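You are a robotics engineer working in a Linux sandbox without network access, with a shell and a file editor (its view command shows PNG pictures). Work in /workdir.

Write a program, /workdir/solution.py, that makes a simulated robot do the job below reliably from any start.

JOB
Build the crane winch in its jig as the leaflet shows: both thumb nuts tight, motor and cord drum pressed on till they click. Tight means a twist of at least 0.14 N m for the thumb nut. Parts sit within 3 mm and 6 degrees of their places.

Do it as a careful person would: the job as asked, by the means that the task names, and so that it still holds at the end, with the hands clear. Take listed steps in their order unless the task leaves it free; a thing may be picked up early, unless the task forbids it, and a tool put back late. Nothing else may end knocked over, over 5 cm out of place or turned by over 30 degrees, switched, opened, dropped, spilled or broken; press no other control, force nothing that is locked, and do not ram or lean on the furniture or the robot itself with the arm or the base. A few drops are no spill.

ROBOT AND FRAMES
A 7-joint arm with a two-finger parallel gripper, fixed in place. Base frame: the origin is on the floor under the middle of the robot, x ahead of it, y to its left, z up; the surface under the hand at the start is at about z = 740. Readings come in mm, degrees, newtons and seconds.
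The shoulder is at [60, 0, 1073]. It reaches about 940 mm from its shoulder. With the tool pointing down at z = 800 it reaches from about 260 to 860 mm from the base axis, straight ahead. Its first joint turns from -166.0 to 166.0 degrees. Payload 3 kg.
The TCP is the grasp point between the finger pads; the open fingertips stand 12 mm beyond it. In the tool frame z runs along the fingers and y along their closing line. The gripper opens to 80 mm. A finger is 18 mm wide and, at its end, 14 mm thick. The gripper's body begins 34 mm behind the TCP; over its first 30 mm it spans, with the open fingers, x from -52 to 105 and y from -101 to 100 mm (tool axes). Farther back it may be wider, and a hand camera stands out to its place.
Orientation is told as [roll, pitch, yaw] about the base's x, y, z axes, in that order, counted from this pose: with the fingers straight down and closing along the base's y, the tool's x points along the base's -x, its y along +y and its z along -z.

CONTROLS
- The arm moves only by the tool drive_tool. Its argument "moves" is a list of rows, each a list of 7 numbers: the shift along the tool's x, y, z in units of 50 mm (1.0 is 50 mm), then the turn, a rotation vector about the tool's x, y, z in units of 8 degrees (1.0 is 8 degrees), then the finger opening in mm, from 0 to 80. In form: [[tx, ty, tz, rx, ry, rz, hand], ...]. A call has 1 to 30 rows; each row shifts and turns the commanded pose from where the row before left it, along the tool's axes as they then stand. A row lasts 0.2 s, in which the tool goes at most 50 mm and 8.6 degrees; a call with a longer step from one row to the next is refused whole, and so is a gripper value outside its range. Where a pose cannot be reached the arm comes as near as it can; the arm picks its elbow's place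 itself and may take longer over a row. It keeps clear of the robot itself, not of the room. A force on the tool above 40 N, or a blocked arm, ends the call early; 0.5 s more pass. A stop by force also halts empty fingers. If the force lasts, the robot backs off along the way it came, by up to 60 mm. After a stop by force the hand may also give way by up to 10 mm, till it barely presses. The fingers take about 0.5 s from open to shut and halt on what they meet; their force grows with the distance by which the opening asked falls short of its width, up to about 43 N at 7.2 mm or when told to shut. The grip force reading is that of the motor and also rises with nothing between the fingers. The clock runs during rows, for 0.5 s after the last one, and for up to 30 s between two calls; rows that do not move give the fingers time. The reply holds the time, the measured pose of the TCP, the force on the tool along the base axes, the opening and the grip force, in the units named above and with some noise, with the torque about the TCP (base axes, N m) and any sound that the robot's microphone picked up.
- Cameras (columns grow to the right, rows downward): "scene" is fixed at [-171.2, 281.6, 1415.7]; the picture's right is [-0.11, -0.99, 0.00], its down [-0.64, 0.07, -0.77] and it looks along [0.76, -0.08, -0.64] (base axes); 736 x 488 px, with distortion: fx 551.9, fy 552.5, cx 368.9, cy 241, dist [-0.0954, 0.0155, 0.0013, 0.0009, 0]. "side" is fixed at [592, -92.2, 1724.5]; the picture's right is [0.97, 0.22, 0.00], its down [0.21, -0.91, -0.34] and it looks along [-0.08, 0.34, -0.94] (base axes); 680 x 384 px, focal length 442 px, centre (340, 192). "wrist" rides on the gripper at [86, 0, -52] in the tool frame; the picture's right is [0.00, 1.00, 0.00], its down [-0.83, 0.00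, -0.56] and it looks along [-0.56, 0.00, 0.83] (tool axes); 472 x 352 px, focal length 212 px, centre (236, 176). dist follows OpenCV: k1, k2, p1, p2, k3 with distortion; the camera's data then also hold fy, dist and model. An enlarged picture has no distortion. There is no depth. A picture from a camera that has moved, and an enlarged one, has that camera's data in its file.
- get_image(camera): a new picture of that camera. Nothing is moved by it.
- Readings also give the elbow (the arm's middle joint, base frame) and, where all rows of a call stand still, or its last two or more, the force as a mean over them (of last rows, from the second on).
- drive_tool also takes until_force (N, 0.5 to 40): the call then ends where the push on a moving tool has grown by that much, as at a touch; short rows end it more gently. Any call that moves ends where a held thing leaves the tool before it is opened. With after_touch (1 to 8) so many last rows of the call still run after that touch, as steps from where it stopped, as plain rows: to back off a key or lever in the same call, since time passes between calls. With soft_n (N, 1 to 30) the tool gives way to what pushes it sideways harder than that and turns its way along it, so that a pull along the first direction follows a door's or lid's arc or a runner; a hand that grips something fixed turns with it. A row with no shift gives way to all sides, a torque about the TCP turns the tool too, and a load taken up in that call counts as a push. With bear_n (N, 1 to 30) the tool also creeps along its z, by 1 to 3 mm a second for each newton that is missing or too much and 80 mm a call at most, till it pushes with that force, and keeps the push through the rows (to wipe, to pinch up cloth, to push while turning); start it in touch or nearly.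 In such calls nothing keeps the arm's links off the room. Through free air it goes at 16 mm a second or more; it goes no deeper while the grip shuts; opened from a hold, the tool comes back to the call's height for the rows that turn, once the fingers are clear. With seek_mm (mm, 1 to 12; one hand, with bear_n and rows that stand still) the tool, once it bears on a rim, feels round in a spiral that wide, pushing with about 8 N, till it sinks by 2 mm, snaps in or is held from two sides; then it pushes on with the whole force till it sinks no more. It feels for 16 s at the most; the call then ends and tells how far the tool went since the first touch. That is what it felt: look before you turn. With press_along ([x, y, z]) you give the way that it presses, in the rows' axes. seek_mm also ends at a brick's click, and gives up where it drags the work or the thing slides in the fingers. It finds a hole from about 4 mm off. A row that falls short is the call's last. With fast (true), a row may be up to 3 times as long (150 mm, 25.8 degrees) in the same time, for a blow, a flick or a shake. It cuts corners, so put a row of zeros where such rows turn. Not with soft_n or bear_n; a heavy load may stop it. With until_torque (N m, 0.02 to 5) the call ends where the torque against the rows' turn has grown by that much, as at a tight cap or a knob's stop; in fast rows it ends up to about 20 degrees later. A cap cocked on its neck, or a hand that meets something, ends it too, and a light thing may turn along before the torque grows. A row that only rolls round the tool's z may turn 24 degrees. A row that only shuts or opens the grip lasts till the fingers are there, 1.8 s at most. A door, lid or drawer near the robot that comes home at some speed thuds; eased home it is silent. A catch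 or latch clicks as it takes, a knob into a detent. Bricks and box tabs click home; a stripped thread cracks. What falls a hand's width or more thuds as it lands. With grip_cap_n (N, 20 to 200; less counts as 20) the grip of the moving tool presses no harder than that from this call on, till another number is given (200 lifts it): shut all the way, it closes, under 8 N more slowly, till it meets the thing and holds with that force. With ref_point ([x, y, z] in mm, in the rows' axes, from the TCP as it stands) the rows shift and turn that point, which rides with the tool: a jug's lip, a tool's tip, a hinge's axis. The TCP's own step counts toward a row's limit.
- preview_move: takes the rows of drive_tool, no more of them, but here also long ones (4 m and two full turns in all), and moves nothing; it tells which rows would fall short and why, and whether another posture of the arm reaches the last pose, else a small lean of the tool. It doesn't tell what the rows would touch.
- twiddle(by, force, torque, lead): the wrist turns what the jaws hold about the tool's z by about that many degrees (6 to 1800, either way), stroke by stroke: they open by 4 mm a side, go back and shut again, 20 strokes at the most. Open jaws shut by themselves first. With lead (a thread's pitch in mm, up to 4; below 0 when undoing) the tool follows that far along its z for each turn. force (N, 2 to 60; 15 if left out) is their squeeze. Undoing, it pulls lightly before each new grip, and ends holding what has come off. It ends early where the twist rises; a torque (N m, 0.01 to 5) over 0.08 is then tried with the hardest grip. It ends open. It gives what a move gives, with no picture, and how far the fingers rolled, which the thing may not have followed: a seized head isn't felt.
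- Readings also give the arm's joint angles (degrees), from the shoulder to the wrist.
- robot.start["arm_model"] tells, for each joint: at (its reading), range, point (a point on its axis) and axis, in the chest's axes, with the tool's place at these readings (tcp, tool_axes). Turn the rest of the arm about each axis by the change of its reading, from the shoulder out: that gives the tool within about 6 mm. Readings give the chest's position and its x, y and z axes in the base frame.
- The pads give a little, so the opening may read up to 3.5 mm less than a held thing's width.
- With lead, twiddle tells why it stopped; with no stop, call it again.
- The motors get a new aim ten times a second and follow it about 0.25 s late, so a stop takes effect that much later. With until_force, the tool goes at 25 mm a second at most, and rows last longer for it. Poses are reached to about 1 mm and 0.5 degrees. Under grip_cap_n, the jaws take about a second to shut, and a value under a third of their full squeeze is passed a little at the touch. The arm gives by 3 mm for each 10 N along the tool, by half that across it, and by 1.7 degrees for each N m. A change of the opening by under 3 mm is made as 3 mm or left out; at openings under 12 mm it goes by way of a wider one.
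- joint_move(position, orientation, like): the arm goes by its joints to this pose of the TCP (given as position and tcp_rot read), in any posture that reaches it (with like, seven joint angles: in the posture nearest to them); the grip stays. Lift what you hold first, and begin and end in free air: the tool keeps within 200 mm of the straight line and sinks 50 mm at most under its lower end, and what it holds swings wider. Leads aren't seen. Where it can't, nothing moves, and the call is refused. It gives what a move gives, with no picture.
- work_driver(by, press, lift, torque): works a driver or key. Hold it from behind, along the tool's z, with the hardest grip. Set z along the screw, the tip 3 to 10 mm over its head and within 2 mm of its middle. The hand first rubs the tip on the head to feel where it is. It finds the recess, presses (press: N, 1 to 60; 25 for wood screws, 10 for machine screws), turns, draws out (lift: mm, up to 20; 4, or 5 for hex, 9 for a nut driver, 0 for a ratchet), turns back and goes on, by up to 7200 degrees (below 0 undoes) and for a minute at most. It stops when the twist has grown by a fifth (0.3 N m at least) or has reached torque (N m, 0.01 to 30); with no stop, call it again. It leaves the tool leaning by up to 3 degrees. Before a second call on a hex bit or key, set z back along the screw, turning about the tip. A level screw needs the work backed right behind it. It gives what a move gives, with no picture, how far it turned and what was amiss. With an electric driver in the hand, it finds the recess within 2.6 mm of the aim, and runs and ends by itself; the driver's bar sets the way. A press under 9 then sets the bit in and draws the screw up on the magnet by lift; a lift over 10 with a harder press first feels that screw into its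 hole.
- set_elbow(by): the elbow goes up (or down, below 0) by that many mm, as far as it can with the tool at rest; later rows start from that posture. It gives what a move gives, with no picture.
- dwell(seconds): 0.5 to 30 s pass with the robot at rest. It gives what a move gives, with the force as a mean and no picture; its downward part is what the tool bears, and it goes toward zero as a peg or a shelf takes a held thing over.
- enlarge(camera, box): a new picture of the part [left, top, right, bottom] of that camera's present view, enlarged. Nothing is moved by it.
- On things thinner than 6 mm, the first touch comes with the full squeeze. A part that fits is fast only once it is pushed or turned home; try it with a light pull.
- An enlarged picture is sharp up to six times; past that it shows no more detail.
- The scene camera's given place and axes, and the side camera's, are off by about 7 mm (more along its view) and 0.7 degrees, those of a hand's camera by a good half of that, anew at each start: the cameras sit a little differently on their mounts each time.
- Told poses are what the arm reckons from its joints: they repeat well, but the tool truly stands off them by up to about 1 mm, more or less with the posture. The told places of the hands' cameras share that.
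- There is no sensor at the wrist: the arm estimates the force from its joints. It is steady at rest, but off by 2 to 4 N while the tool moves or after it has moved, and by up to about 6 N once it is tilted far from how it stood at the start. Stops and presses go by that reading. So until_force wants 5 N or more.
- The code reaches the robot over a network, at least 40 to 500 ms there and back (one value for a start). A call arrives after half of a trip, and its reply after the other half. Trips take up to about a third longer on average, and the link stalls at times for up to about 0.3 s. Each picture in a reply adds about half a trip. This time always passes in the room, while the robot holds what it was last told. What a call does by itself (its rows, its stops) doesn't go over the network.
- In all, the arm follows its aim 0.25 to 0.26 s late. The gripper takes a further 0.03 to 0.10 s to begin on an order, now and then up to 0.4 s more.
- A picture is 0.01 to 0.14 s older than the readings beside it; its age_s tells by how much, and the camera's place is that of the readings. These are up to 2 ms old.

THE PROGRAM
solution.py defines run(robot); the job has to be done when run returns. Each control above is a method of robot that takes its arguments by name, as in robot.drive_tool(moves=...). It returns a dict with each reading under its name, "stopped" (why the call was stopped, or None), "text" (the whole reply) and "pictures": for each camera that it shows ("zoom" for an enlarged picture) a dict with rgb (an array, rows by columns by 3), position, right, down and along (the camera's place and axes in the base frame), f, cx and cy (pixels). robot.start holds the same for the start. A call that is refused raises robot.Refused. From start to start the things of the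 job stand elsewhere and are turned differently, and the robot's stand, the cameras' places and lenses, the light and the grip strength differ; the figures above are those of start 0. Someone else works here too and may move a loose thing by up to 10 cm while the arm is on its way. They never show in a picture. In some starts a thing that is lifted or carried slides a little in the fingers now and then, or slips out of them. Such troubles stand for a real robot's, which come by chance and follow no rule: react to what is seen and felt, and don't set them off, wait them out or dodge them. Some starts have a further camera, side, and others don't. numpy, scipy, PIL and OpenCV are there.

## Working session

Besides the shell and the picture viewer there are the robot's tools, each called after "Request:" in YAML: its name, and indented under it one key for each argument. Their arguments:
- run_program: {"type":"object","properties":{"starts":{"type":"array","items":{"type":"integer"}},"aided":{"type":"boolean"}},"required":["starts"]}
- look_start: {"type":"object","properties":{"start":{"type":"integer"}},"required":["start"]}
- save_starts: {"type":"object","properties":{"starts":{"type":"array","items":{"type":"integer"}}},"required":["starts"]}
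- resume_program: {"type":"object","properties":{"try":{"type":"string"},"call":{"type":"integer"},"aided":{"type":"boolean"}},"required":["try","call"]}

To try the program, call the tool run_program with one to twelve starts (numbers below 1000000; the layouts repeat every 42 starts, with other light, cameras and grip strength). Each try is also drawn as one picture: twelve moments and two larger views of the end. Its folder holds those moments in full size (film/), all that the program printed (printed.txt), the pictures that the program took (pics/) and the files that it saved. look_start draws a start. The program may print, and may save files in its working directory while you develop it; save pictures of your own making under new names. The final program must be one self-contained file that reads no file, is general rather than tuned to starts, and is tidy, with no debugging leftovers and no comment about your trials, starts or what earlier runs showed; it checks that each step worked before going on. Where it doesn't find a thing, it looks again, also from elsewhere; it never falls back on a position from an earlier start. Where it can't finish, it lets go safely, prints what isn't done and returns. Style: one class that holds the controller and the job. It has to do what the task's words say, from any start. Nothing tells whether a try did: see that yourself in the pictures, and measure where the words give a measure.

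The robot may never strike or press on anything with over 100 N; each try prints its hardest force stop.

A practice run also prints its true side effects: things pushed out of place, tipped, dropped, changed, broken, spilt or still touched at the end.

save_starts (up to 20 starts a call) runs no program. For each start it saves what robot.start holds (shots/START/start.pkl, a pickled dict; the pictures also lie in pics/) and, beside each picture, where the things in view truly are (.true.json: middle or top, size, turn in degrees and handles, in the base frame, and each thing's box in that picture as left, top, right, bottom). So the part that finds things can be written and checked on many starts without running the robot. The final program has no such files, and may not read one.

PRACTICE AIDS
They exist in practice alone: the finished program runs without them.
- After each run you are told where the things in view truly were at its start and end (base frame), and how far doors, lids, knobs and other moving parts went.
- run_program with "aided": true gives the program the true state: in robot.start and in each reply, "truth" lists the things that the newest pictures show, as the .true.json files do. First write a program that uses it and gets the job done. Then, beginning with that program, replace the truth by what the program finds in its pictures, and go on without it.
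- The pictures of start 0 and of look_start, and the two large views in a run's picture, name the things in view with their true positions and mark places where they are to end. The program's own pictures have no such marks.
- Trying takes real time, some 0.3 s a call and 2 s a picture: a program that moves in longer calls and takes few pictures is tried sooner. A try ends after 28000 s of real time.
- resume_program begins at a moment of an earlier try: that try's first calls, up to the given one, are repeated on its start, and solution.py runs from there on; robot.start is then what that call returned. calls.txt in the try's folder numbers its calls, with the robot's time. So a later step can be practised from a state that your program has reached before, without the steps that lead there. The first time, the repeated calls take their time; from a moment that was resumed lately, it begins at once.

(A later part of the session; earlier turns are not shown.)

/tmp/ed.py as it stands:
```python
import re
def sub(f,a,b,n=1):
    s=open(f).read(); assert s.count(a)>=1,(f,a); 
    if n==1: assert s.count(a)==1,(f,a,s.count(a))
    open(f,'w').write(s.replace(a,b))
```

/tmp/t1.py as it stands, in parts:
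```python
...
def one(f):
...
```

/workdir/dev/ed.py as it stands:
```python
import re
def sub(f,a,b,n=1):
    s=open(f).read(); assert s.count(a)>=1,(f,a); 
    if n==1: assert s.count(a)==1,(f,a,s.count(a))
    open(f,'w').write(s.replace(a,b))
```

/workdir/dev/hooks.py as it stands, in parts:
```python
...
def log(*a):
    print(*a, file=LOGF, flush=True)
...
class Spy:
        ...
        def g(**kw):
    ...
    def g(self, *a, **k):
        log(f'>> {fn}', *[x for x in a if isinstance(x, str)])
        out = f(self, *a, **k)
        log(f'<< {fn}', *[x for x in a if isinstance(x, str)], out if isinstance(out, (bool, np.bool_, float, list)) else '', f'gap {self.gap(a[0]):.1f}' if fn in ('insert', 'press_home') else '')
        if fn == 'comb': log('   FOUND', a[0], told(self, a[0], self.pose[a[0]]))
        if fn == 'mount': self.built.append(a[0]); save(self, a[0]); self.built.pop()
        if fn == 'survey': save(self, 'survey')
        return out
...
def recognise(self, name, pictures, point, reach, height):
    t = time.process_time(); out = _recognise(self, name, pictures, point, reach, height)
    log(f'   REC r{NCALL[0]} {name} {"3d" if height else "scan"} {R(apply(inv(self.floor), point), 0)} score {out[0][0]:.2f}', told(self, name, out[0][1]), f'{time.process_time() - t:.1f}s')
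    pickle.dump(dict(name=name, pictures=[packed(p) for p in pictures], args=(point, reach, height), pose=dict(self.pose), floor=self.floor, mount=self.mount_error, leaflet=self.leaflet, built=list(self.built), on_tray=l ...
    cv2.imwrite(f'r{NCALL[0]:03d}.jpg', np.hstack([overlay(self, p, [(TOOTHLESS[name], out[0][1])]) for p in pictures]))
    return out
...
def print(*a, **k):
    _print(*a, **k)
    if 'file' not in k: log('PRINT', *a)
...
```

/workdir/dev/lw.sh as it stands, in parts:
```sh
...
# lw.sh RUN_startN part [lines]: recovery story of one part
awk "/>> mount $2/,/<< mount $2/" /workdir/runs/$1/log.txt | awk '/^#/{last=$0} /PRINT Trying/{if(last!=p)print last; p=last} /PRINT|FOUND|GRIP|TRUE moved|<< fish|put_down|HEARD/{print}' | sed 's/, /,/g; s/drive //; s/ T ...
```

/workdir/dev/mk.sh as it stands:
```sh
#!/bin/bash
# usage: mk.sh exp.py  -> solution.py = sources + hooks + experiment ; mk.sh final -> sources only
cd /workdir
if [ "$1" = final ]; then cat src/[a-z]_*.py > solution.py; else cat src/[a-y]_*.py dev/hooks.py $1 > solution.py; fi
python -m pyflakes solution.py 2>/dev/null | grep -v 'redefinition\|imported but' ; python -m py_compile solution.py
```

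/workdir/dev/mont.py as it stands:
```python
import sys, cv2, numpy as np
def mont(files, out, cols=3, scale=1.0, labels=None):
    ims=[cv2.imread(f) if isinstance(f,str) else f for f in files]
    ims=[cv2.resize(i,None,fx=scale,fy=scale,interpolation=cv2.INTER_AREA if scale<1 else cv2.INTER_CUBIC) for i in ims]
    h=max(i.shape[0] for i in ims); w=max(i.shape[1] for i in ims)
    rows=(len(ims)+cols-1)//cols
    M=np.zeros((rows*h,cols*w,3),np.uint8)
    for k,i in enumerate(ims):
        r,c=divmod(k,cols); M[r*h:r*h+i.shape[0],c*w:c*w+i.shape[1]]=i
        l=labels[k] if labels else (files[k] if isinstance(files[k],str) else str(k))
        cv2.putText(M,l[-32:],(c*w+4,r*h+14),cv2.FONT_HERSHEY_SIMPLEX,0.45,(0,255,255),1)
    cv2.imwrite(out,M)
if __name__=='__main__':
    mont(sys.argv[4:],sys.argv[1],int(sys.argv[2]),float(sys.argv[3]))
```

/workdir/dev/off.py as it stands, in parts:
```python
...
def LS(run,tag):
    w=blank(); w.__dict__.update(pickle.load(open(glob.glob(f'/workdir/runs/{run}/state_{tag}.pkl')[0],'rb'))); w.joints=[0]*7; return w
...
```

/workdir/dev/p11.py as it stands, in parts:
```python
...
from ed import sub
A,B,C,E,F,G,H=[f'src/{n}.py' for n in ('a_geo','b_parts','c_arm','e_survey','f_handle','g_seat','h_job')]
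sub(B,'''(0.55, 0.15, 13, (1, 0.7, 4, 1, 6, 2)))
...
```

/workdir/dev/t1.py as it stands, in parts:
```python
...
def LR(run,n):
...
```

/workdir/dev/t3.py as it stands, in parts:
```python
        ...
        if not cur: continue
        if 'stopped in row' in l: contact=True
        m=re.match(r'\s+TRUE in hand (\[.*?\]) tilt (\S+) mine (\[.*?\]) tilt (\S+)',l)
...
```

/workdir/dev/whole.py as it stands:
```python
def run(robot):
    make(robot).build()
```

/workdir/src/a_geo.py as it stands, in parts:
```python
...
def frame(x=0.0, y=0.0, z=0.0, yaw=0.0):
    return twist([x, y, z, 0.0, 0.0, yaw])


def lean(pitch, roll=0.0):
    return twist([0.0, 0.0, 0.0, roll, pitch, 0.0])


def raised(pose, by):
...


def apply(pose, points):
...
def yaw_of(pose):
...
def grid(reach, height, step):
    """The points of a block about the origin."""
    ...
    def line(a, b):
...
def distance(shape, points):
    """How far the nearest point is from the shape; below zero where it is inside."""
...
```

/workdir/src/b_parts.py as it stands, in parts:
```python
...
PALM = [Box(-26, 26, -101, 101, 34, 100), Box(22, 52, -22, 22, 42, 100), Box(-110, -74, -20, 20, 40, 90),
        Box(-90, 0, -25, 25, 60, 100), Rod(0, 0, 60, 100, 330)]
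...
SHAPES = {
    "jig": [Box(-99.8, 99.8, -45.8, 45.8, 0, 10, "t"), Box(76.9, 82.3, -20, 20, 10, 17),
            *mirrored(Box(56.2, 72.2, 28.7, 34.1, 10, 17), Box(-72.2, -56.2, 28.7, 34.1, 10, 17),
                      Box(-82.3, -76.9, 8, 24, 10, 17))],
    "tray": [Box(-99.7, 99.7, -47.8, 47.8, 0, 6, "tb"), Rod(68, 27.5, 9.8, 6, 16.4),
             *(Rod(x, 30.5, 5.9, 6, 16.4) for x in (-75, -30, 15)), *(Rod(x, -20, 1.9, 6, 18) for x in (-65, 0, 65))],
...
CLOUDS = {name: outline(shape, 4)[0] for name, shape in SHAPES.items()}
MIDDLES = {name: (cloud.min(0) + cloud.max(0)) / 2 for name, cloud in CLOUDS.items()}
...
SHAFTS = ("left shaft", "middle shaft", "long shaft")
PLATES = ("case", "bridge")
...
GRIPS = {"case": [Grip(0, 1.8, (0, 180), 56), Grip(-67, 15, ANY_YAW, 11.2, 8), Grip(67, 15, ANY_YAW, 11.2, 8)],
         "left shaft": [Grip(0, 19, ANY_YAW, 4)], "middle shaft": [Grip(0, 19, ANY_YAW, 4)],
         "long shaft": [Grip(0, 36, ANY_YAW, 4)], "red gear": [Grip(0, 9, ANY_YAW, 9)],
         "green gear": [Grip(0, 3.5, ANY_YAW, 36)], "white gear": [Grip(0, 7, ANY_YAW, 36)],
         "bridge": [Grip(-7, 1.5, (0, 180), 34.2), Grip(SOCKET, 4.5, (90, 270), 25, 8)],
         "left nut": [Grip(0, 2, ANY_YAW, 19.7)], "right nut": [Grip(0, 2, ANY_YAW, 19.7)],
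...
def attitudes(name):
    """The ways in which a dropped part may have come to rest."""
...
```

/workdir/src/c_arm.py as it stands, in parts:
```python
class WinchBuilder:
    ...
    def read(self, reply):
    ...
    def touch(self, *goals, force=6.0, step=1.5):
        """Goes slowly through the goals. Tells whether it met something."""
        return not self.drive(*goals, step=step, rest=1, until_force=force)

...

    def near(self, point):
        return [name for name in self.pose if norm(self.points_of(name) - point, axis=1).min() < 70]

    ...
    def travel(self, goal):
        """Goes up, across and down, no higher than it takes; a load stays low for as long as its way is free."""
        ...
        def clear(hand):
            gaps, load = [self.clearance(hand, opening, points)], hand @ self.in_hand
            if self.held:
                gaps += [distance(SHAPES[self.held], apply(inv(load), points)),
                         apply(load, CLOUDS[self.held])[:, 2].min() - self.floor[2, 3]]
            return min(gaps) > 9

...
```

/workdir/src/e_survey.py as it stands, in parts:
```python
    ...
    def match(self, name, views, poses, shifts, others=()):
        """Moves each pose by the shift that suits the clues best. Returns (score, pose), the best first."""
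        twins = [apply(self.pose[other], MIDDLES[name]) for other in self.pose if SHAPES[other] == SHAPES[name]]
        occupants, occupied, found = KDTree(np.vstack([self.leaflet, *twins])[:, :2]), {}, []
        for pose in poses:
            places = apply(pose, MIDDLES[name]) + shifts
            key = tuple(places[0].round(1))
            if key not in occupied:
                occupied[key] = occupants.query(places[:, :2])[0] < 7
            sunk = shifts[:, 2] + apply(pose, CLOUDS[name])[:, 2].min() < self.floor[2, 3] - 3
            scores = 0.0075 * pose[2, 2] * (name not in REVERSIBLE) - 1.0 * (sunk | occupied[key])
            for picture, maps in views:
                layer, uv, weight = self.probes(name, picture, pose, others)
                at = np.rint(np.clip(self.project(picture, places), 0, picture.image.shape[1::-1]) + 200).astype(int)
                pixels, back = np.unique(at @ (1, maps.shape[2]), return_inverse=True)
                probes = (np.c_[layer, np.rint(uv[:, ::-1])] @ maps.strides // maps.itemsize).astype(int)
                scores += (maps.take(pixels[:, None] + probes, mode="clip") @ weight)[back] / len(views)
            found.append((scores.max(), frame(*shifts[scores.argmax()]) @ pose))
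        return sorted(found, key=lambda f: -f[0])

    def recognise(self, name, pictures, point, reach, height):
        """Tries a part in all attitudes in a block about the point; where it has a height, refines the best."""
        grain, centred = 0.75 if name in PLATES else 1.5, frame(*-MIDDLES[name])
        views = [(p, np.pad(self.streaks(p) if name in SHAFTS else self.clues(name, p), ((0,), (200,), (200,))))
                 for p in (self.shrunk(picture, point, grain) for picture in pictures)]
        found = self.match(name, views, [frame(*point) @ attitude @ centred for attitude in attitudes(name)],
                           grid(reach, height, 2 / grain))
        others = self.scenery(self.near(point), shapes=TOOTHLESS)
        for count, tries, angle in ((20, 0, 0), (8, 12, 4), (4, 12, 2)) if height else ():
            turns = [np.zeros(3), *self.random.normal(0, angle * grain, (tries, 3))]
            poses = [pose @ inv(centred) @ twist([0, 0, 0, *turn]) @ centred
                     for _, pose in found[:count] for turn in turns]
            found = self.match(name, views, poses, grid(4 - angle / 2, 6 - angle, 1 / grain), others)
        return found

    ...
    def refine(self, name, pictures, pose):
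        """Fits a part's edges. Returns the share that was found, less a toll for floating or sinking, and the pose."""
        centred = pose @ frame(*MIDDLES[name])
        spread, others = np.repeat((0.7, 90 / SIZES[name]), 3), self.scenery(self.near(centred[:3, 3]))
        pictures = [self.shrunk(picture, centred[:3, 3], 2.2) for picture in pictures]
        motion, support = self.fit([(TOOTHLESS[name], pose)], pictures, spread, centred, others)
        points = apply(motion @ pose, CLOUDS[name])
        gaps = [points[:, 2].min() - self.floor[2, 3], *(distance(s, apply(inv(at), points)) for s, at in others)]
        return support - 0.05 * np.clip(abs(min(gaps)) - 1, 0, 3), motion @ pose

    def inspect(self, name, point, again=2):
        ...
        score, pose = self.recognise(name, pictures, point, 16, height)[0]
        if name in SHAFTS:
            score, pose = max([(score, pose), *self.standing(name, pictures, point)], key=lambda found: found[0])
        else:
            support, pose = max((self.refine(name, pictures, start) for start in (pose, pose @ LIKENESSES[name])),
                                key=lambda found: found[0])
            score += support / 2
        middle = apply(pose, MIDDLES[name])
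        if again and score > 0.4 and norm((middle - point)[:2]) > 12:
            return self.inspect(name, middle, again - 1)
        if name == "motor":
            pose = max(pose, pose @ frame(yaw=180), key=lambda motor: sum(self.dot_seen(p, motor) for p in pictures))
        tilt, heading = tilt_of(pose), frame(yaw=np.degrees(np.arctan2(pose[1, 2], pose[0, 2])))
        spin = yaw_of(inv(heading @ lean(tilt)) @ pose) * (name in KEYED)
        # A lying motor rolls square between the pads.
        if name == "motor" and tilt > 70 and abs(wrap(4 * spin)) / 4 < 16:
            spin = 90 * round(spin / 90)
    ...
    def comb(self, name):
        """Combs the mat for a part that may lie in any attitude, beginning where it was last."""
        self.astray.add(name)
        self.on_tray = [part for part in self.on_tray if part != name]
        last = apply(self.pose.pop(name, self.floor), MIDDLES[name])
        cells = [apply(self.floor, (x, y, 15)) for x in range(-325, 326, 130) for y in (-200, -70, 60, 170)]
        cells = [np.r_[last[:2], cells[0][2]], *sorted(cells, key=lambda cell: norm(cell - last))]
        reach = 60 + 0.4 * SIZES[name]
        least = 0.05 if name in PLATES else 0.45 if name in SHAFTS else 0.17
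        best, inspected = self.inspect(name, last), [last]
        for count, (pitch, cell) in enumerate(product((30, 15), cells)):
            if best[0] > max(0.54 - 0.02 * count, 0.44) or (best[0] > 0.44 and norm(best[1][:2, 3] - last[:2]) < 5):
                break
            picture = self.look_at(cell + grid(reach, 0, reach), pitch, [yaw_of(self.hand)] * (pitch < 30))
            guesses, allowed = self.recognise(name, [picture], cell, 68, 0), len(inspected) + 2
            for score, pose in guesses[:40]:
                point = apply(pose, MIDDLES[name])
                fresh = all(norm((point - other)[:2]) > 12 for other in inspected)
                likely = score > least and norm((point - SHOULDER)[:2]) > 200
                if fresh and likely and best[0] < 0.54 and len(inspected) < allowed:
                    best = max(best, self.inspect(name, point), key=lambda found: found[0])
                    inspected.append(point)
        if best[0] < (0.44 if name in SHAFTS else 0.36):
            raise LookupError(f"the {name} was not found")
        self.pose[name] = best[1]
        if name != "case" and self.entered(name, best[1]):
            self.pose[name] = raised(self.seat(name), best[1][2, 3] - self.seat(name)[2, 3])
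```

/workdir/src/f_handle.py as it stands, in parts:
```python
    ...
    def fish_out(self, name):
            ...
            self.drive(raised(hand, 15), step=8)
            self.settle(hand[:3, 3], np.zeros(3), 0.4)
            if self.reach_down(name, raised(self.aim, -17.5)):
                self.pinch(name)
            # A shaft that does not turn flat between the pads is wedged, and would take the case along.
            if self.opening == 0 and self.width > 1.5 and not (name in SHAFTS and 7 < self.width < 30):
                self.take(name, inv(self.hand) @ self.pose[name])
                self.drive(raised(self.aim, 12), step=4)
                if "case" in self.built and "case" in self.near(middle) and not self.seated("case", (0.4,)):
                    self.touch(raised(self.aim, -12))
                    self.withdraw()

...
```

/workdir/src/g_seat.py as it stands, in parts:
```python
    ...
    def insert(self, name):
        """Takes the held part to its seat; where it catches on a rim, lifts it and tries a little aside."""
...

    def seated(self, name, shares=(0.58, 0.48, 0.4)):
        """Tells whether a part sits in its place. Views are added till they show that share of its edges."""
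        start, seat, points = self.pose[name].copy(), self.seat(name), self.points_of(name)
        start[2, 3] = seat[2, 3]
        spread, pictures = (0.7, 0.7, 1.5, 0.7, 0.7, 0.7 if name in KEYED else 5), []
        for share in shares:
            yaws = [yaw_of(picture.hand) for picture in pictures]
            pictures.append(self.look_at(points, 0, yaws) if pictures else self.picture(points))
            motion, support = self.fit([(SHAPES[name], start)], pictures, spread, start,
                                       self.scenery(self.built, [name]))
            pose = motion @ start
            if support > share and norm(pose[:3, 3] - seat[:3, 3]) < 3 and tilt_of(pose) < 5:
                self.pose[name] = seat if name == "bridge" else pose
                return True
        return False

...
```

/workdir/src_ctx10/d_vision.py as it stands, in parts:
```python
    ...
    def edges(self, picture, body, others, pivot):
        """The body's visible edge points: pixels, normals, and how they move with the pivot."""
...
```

View /workdir/runs/042_start186/film.png

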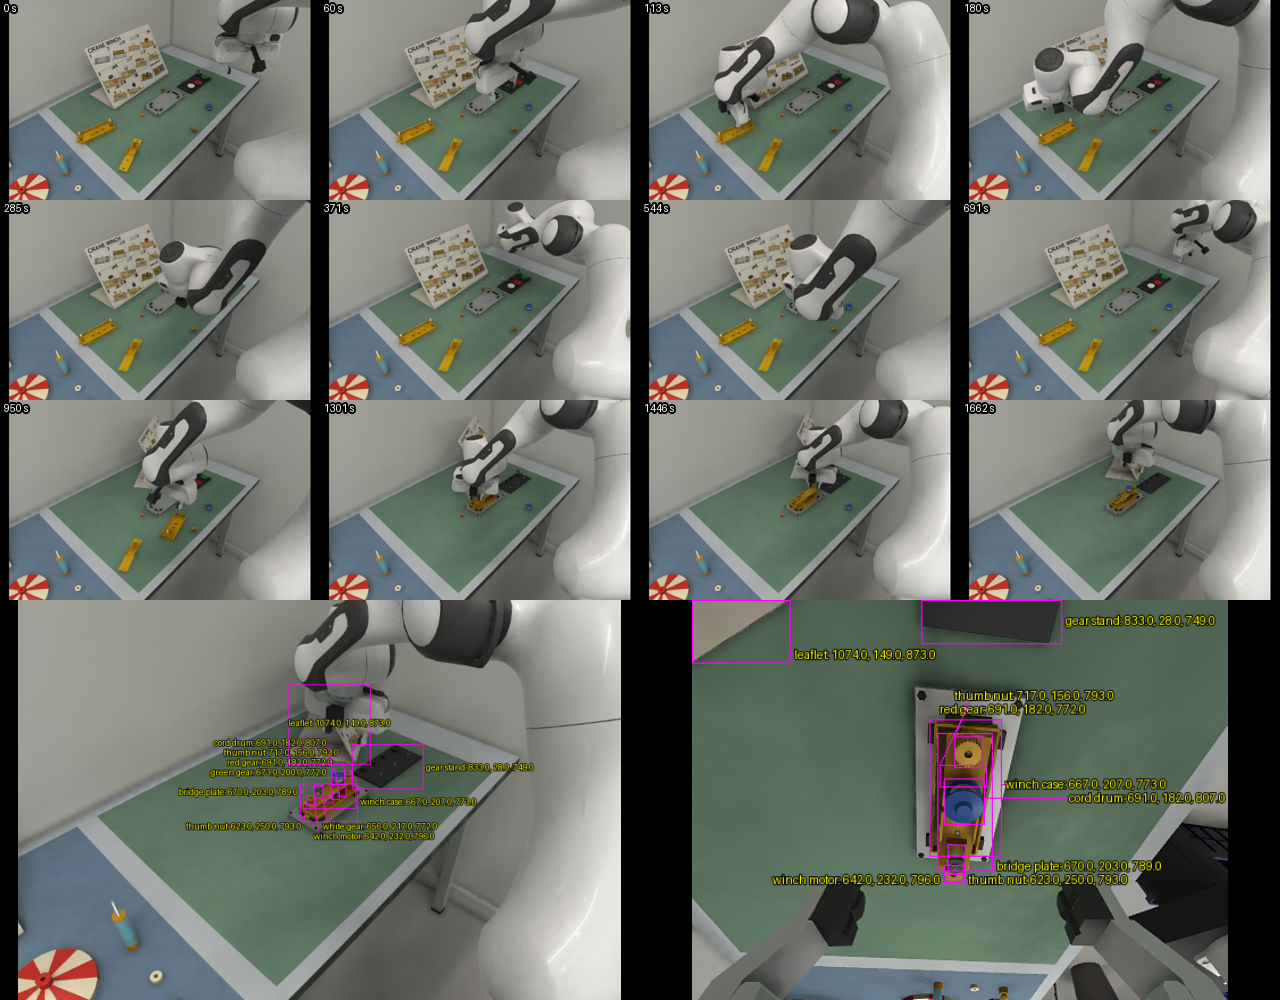

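```bash
cd /workdir; F='s/, /,/g; s/drive //; s/ T [-0-9.]* w/ w/; s/: the force on the tool changed.*//; s/until_force/uf/; s/stopped in row/STOP/; s/ g [0-9.]*//'
for n in 812 911; do head -$n runs/042_start186/log.txt | grep "^#\|>> pick\|>> insert" | tail -4 | sed "$F" | cut -c1-120; echo; done; python - <<'EOF'
exec(open('dev/off.py').read())
w=LS('042_start186','grip155'); L=apply(inv(w.floor),w.leaflet); L=L[L[:,2]<1]; print(L[:,0].round().tolist()[::3],L[[0,-1],1])
w.held='case'; w.width=55.5; w.aim=w.hand=w.floor@frame(-307.9,67.9,48.8,172.7); w.in_hand=frame(0,0,-13.8)
w.drive=lambda *g,**k: [print(np.round((inv(w.floor)@x)[:3,3]),round(yaw_of(inv(w.floor)@x))) for x in g] and True
w.travel(w.floor@frame(0.6,1.4,42.9,0.7))
print([round(yaw_of(inv(w.floor)@h)) for h in w.line(w.aim,w.floor@frame(0.6,1.4,42.9,0.7),15)][::4])
ims=[cv2.imread(f'runs/042_start186/film/{n}.png') for n in ('07_691s','08_950s')]
ims=[cv2.resize(i,(531,352)) for i in ims]+[cv2.imread('runs/042_start186/f018.jpg')]
cv2.imwrite('dev/m1.png',np.hstack(ims))
EOF
```

```text
#510 t1383 n5  p [-66.98,0.29,109.9] [0.1,-0.1,191.4] F [-1.7,0.8,-1.8] w 27.9 j3/7 29.6 -106.5  
>> pick right nut
#512 t1388 n16  p [70.58,76.11,54.3] [-0.1,10.1,105.4] F [-0.6,-0.1,-2.1] w 35.6 j3/7 7.3 -35.8  
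#513 t1389 n3  p [71.58,73.57,53.6] [0.1,9.6,104.9] F [1.1,1.5,-0.3] w 35.6 j3/7 7.5 -35.7  

#581 t1561 n3  p [297.81,19.25,45.0] [-0.4,40.0,177.0] F [0.6,-1.5,-0.1] w 13.9 j3/7 -21.7 -98.6  
>> insert motor
#582 t1563 n7  p [297.67,18.96,79.6] [0.0,40.1,177.3] F [0.2,1.6,-1.9] w 13.9 j3/7 -21.5 -99.8  
#583 t1568 n21  p [-49.67,2.41,95.4] [-0.5,39.7,179.0] F [-2.7,3.6,-1.9] w 13.9 j3/7 -34.6 -66.1  

[-400.0, -370.0, -210.0, -180.0, -150.0, -120.0, -90.0, -60.0, -30.0, -0.0, 30.0, 60.0, 90.0, 120.0, 150.0, 180.0, 210.0] [128.  165.8]
[-27.   7.  49.] 16
[ 1.  1. 49.] 1
[ 1.  1. 43.] 1
[ 1.  1. 43.] 1
[165, 134, 102, 71, 40, 9]
```

View /workdir/dev/m1.png

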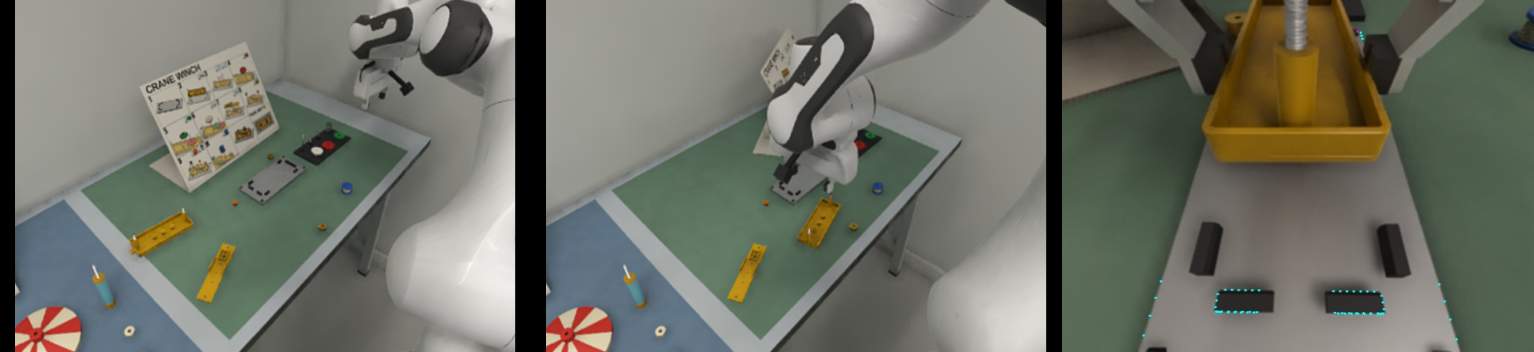

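```bash
cd /workdir; cat > dev/p12.py <<'EOF'
import sys; sys.path.insert(0,'dev')
from ed import sub
A,B,C,E,F,G,H=[f'src/{n}.py' for n in ('a_geo','b_parts','c_arm','e_survey','f_handle','g_seat','h_job')]
sub(E,'''        found = self.match(name, views, [frame(*point) @ attitude @ centred for attitude in attitudes(name)],
                           grid(reach, height, 2 / grain))
''','''        poses = [frame(*point) @ attitude @ centred for attitude in attitudes(name)]
        if not height:
            poses = [raised(pose, max(-self.headroom(name, pose), 0)) for pose in poses]
        found = self.match(name, views, poses, grid(reach, height, 2 / grain))
''')
sub(E,'sunk = shifts[:, 2] + apply(pose, CLOUDS[name])[:, 2].min() < self.floor[2, 3] - 3','sunk = shifts[:, 2] + self.headroom(name, pose) < -3')
sub(E,'''        gaps = [points[:, 2].min() - self.floor[2, 3], *(distance''','''        gaps = [self.headroom(name, motion @ pose), *(distance''')
sub(C,'''                gaps += [distance(SHAPES[self.held], apply(inv(load), points)),
                         apply(load, CLOUDS[self.held])[:, 2].min() - self.floor[2, 3]]
''','''                gaps += [distance(SHAPES[self.held], apply(inv(load), points)), self.headroom(self.held, load)]
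''')
sub(C,'''    def near(self, point):''','''    def headroom(self, name, pose):
        """How far a part at this pose is above the mat."""
        return apply(pose, CLOUDS[name])[:, 2].min() - self.floor[2, 3]

    def near(self, point):''')
for f in (C,E): 
    s=open(f).read().replace('headroom','altitude'); open(f,'w').write(s)
sub(E,'if again and score > 0.4 and','if again and score > (0.4 if name in SHAFTS else 0.3) and')
sub(E,'if best[0] < (0.44 if name in SHAFTS else 0.36):','if best[0] < (0.44 if name in SHAFTS + PLATES else 0.36):')
sub(G,'''    def seated(self, name, shares=(0.58, 0.48, 0.4)):
        """Tells whether a part sits in its place. Views are added till they show that share of its edges."""''','''    def seated(self, name, views=3):
        """Tells whether a part sits in its place. Views are added till they show enough of its edges."""''')
sub(G,'''        for share in shares:
''','''        # From one side, a shaft that has fallen over can pass for a standing one.
        for share in (0.58, 0.48, 0.4) if name in SHAFTS else (0.4,) * views:
''')
sub(F,'not self.seated("case", (0.4,))','not self.seated("case", 1)')
EOF
python dev/p12.py; dev/mk.sh dev/whole.py; awk 'length>120{print FILENAME": "FNR}' src/*.py; cat > dev/t4.py <<'EOF'
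exec(open('dev/t1.py').read().split("if __name__")[0])
for n in (52,54):
    w,name,pics,args,out=LR('042_start186',n); t=time.time()
    s,p=w.recognise(name,pics,*args)[0]; print(n,round(out[0][0],2),'->',round(s,2),apply(inv(w.floor)@p,MIDDLES[name]).round(1),round(time.time()-t))
# gaps to the leaflet along the carries, from the logs
import re
res=[]
for d in sorted(glob.glob('runs/04[02]_*')):
    w=LS(d[5:],'survey'); L=open(d+'/log.txt').read().split('\n'); g={}
    for i,l in enumerate(L):
        if l.startswith('>> insert') and l[10:] not in g:
            name=l[10:]; ms=[re.match(r'#\d+ .* p (\[.*?\]) (\[.*?\])',x) for x in L[i+1:i+3]]
            if not all(ms): continue
            a,b=[w.floor@frame(*eval(m[1]),eval(m[2])[2])@lean(eval(m[2])[1]) for m in ms]
            path=w.line(a,raised(b,a[2,3]-b[2,3]),15); ih=frame(-GRIPS[name][0].x,0,-GRIPS[name][0].z-12)
            g[name]=min(min(distance(SHAPES[name],apply(inv(h@ih),w.leaflet)),distance(PALM,apply(inv(h),w.leaflet))) for h in path)
    res.append(f"{d[14:]}:"+','.join(f'{k[:4]}{v:.0f}' for k,v in g.items() if v<30))
print(' '.join(res))
EOF
python dev/t4.py
```

```text
52 -0.71 -> 0.28 [-344.5   71.9   22.9] 9
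54 -0.72 -> 0.26 [-345.8   73.1   22.9] 9
100: 127:case-2 130: 131: 133: 134: 135: 136: 137: 138: 139: 140: 168:moto25 169:case-3 170:case28 171: 172: 173: 174:case-1,drum19 175: 183:spac22 185:case22 186:case24 187:
```

```bash
cd /workdir; ls; wc -l src/*.py; cat dev/mk.sh
```

```text
__pycache__
dev
pics
runs
shots
solution.py
src
src_ctx10
src_ctx4
src_ctx6
src_ctx7
src_ctx9
start0
  191 src/a_geo.py
  146 src/b_parts.py
  186 src/c_arm.py
  186 src/d_vision.py
  311 src/e_survey.py
  256 src/f_handle.py
  166 src/g_seat.py
   59 src/h_job.py
    3 src/z_run.py
 1504 total
#!/bin/bash
# usage: mk.sh exp.py  -> solution.py = sources + hooks + experiment ; mk.sh final -> sources only
cd /workdir
if [ "$1" = final ]; then cat src/[a-z]_*.py > solution.py; else cat src/[a-y]_*.py dev/hooks.py $1 > solution.py; fi
python -m pyflakes solution.py 2>/dev/null | grep -v 'redefinition\|imported but' ; python -m py_compile solution.py
```

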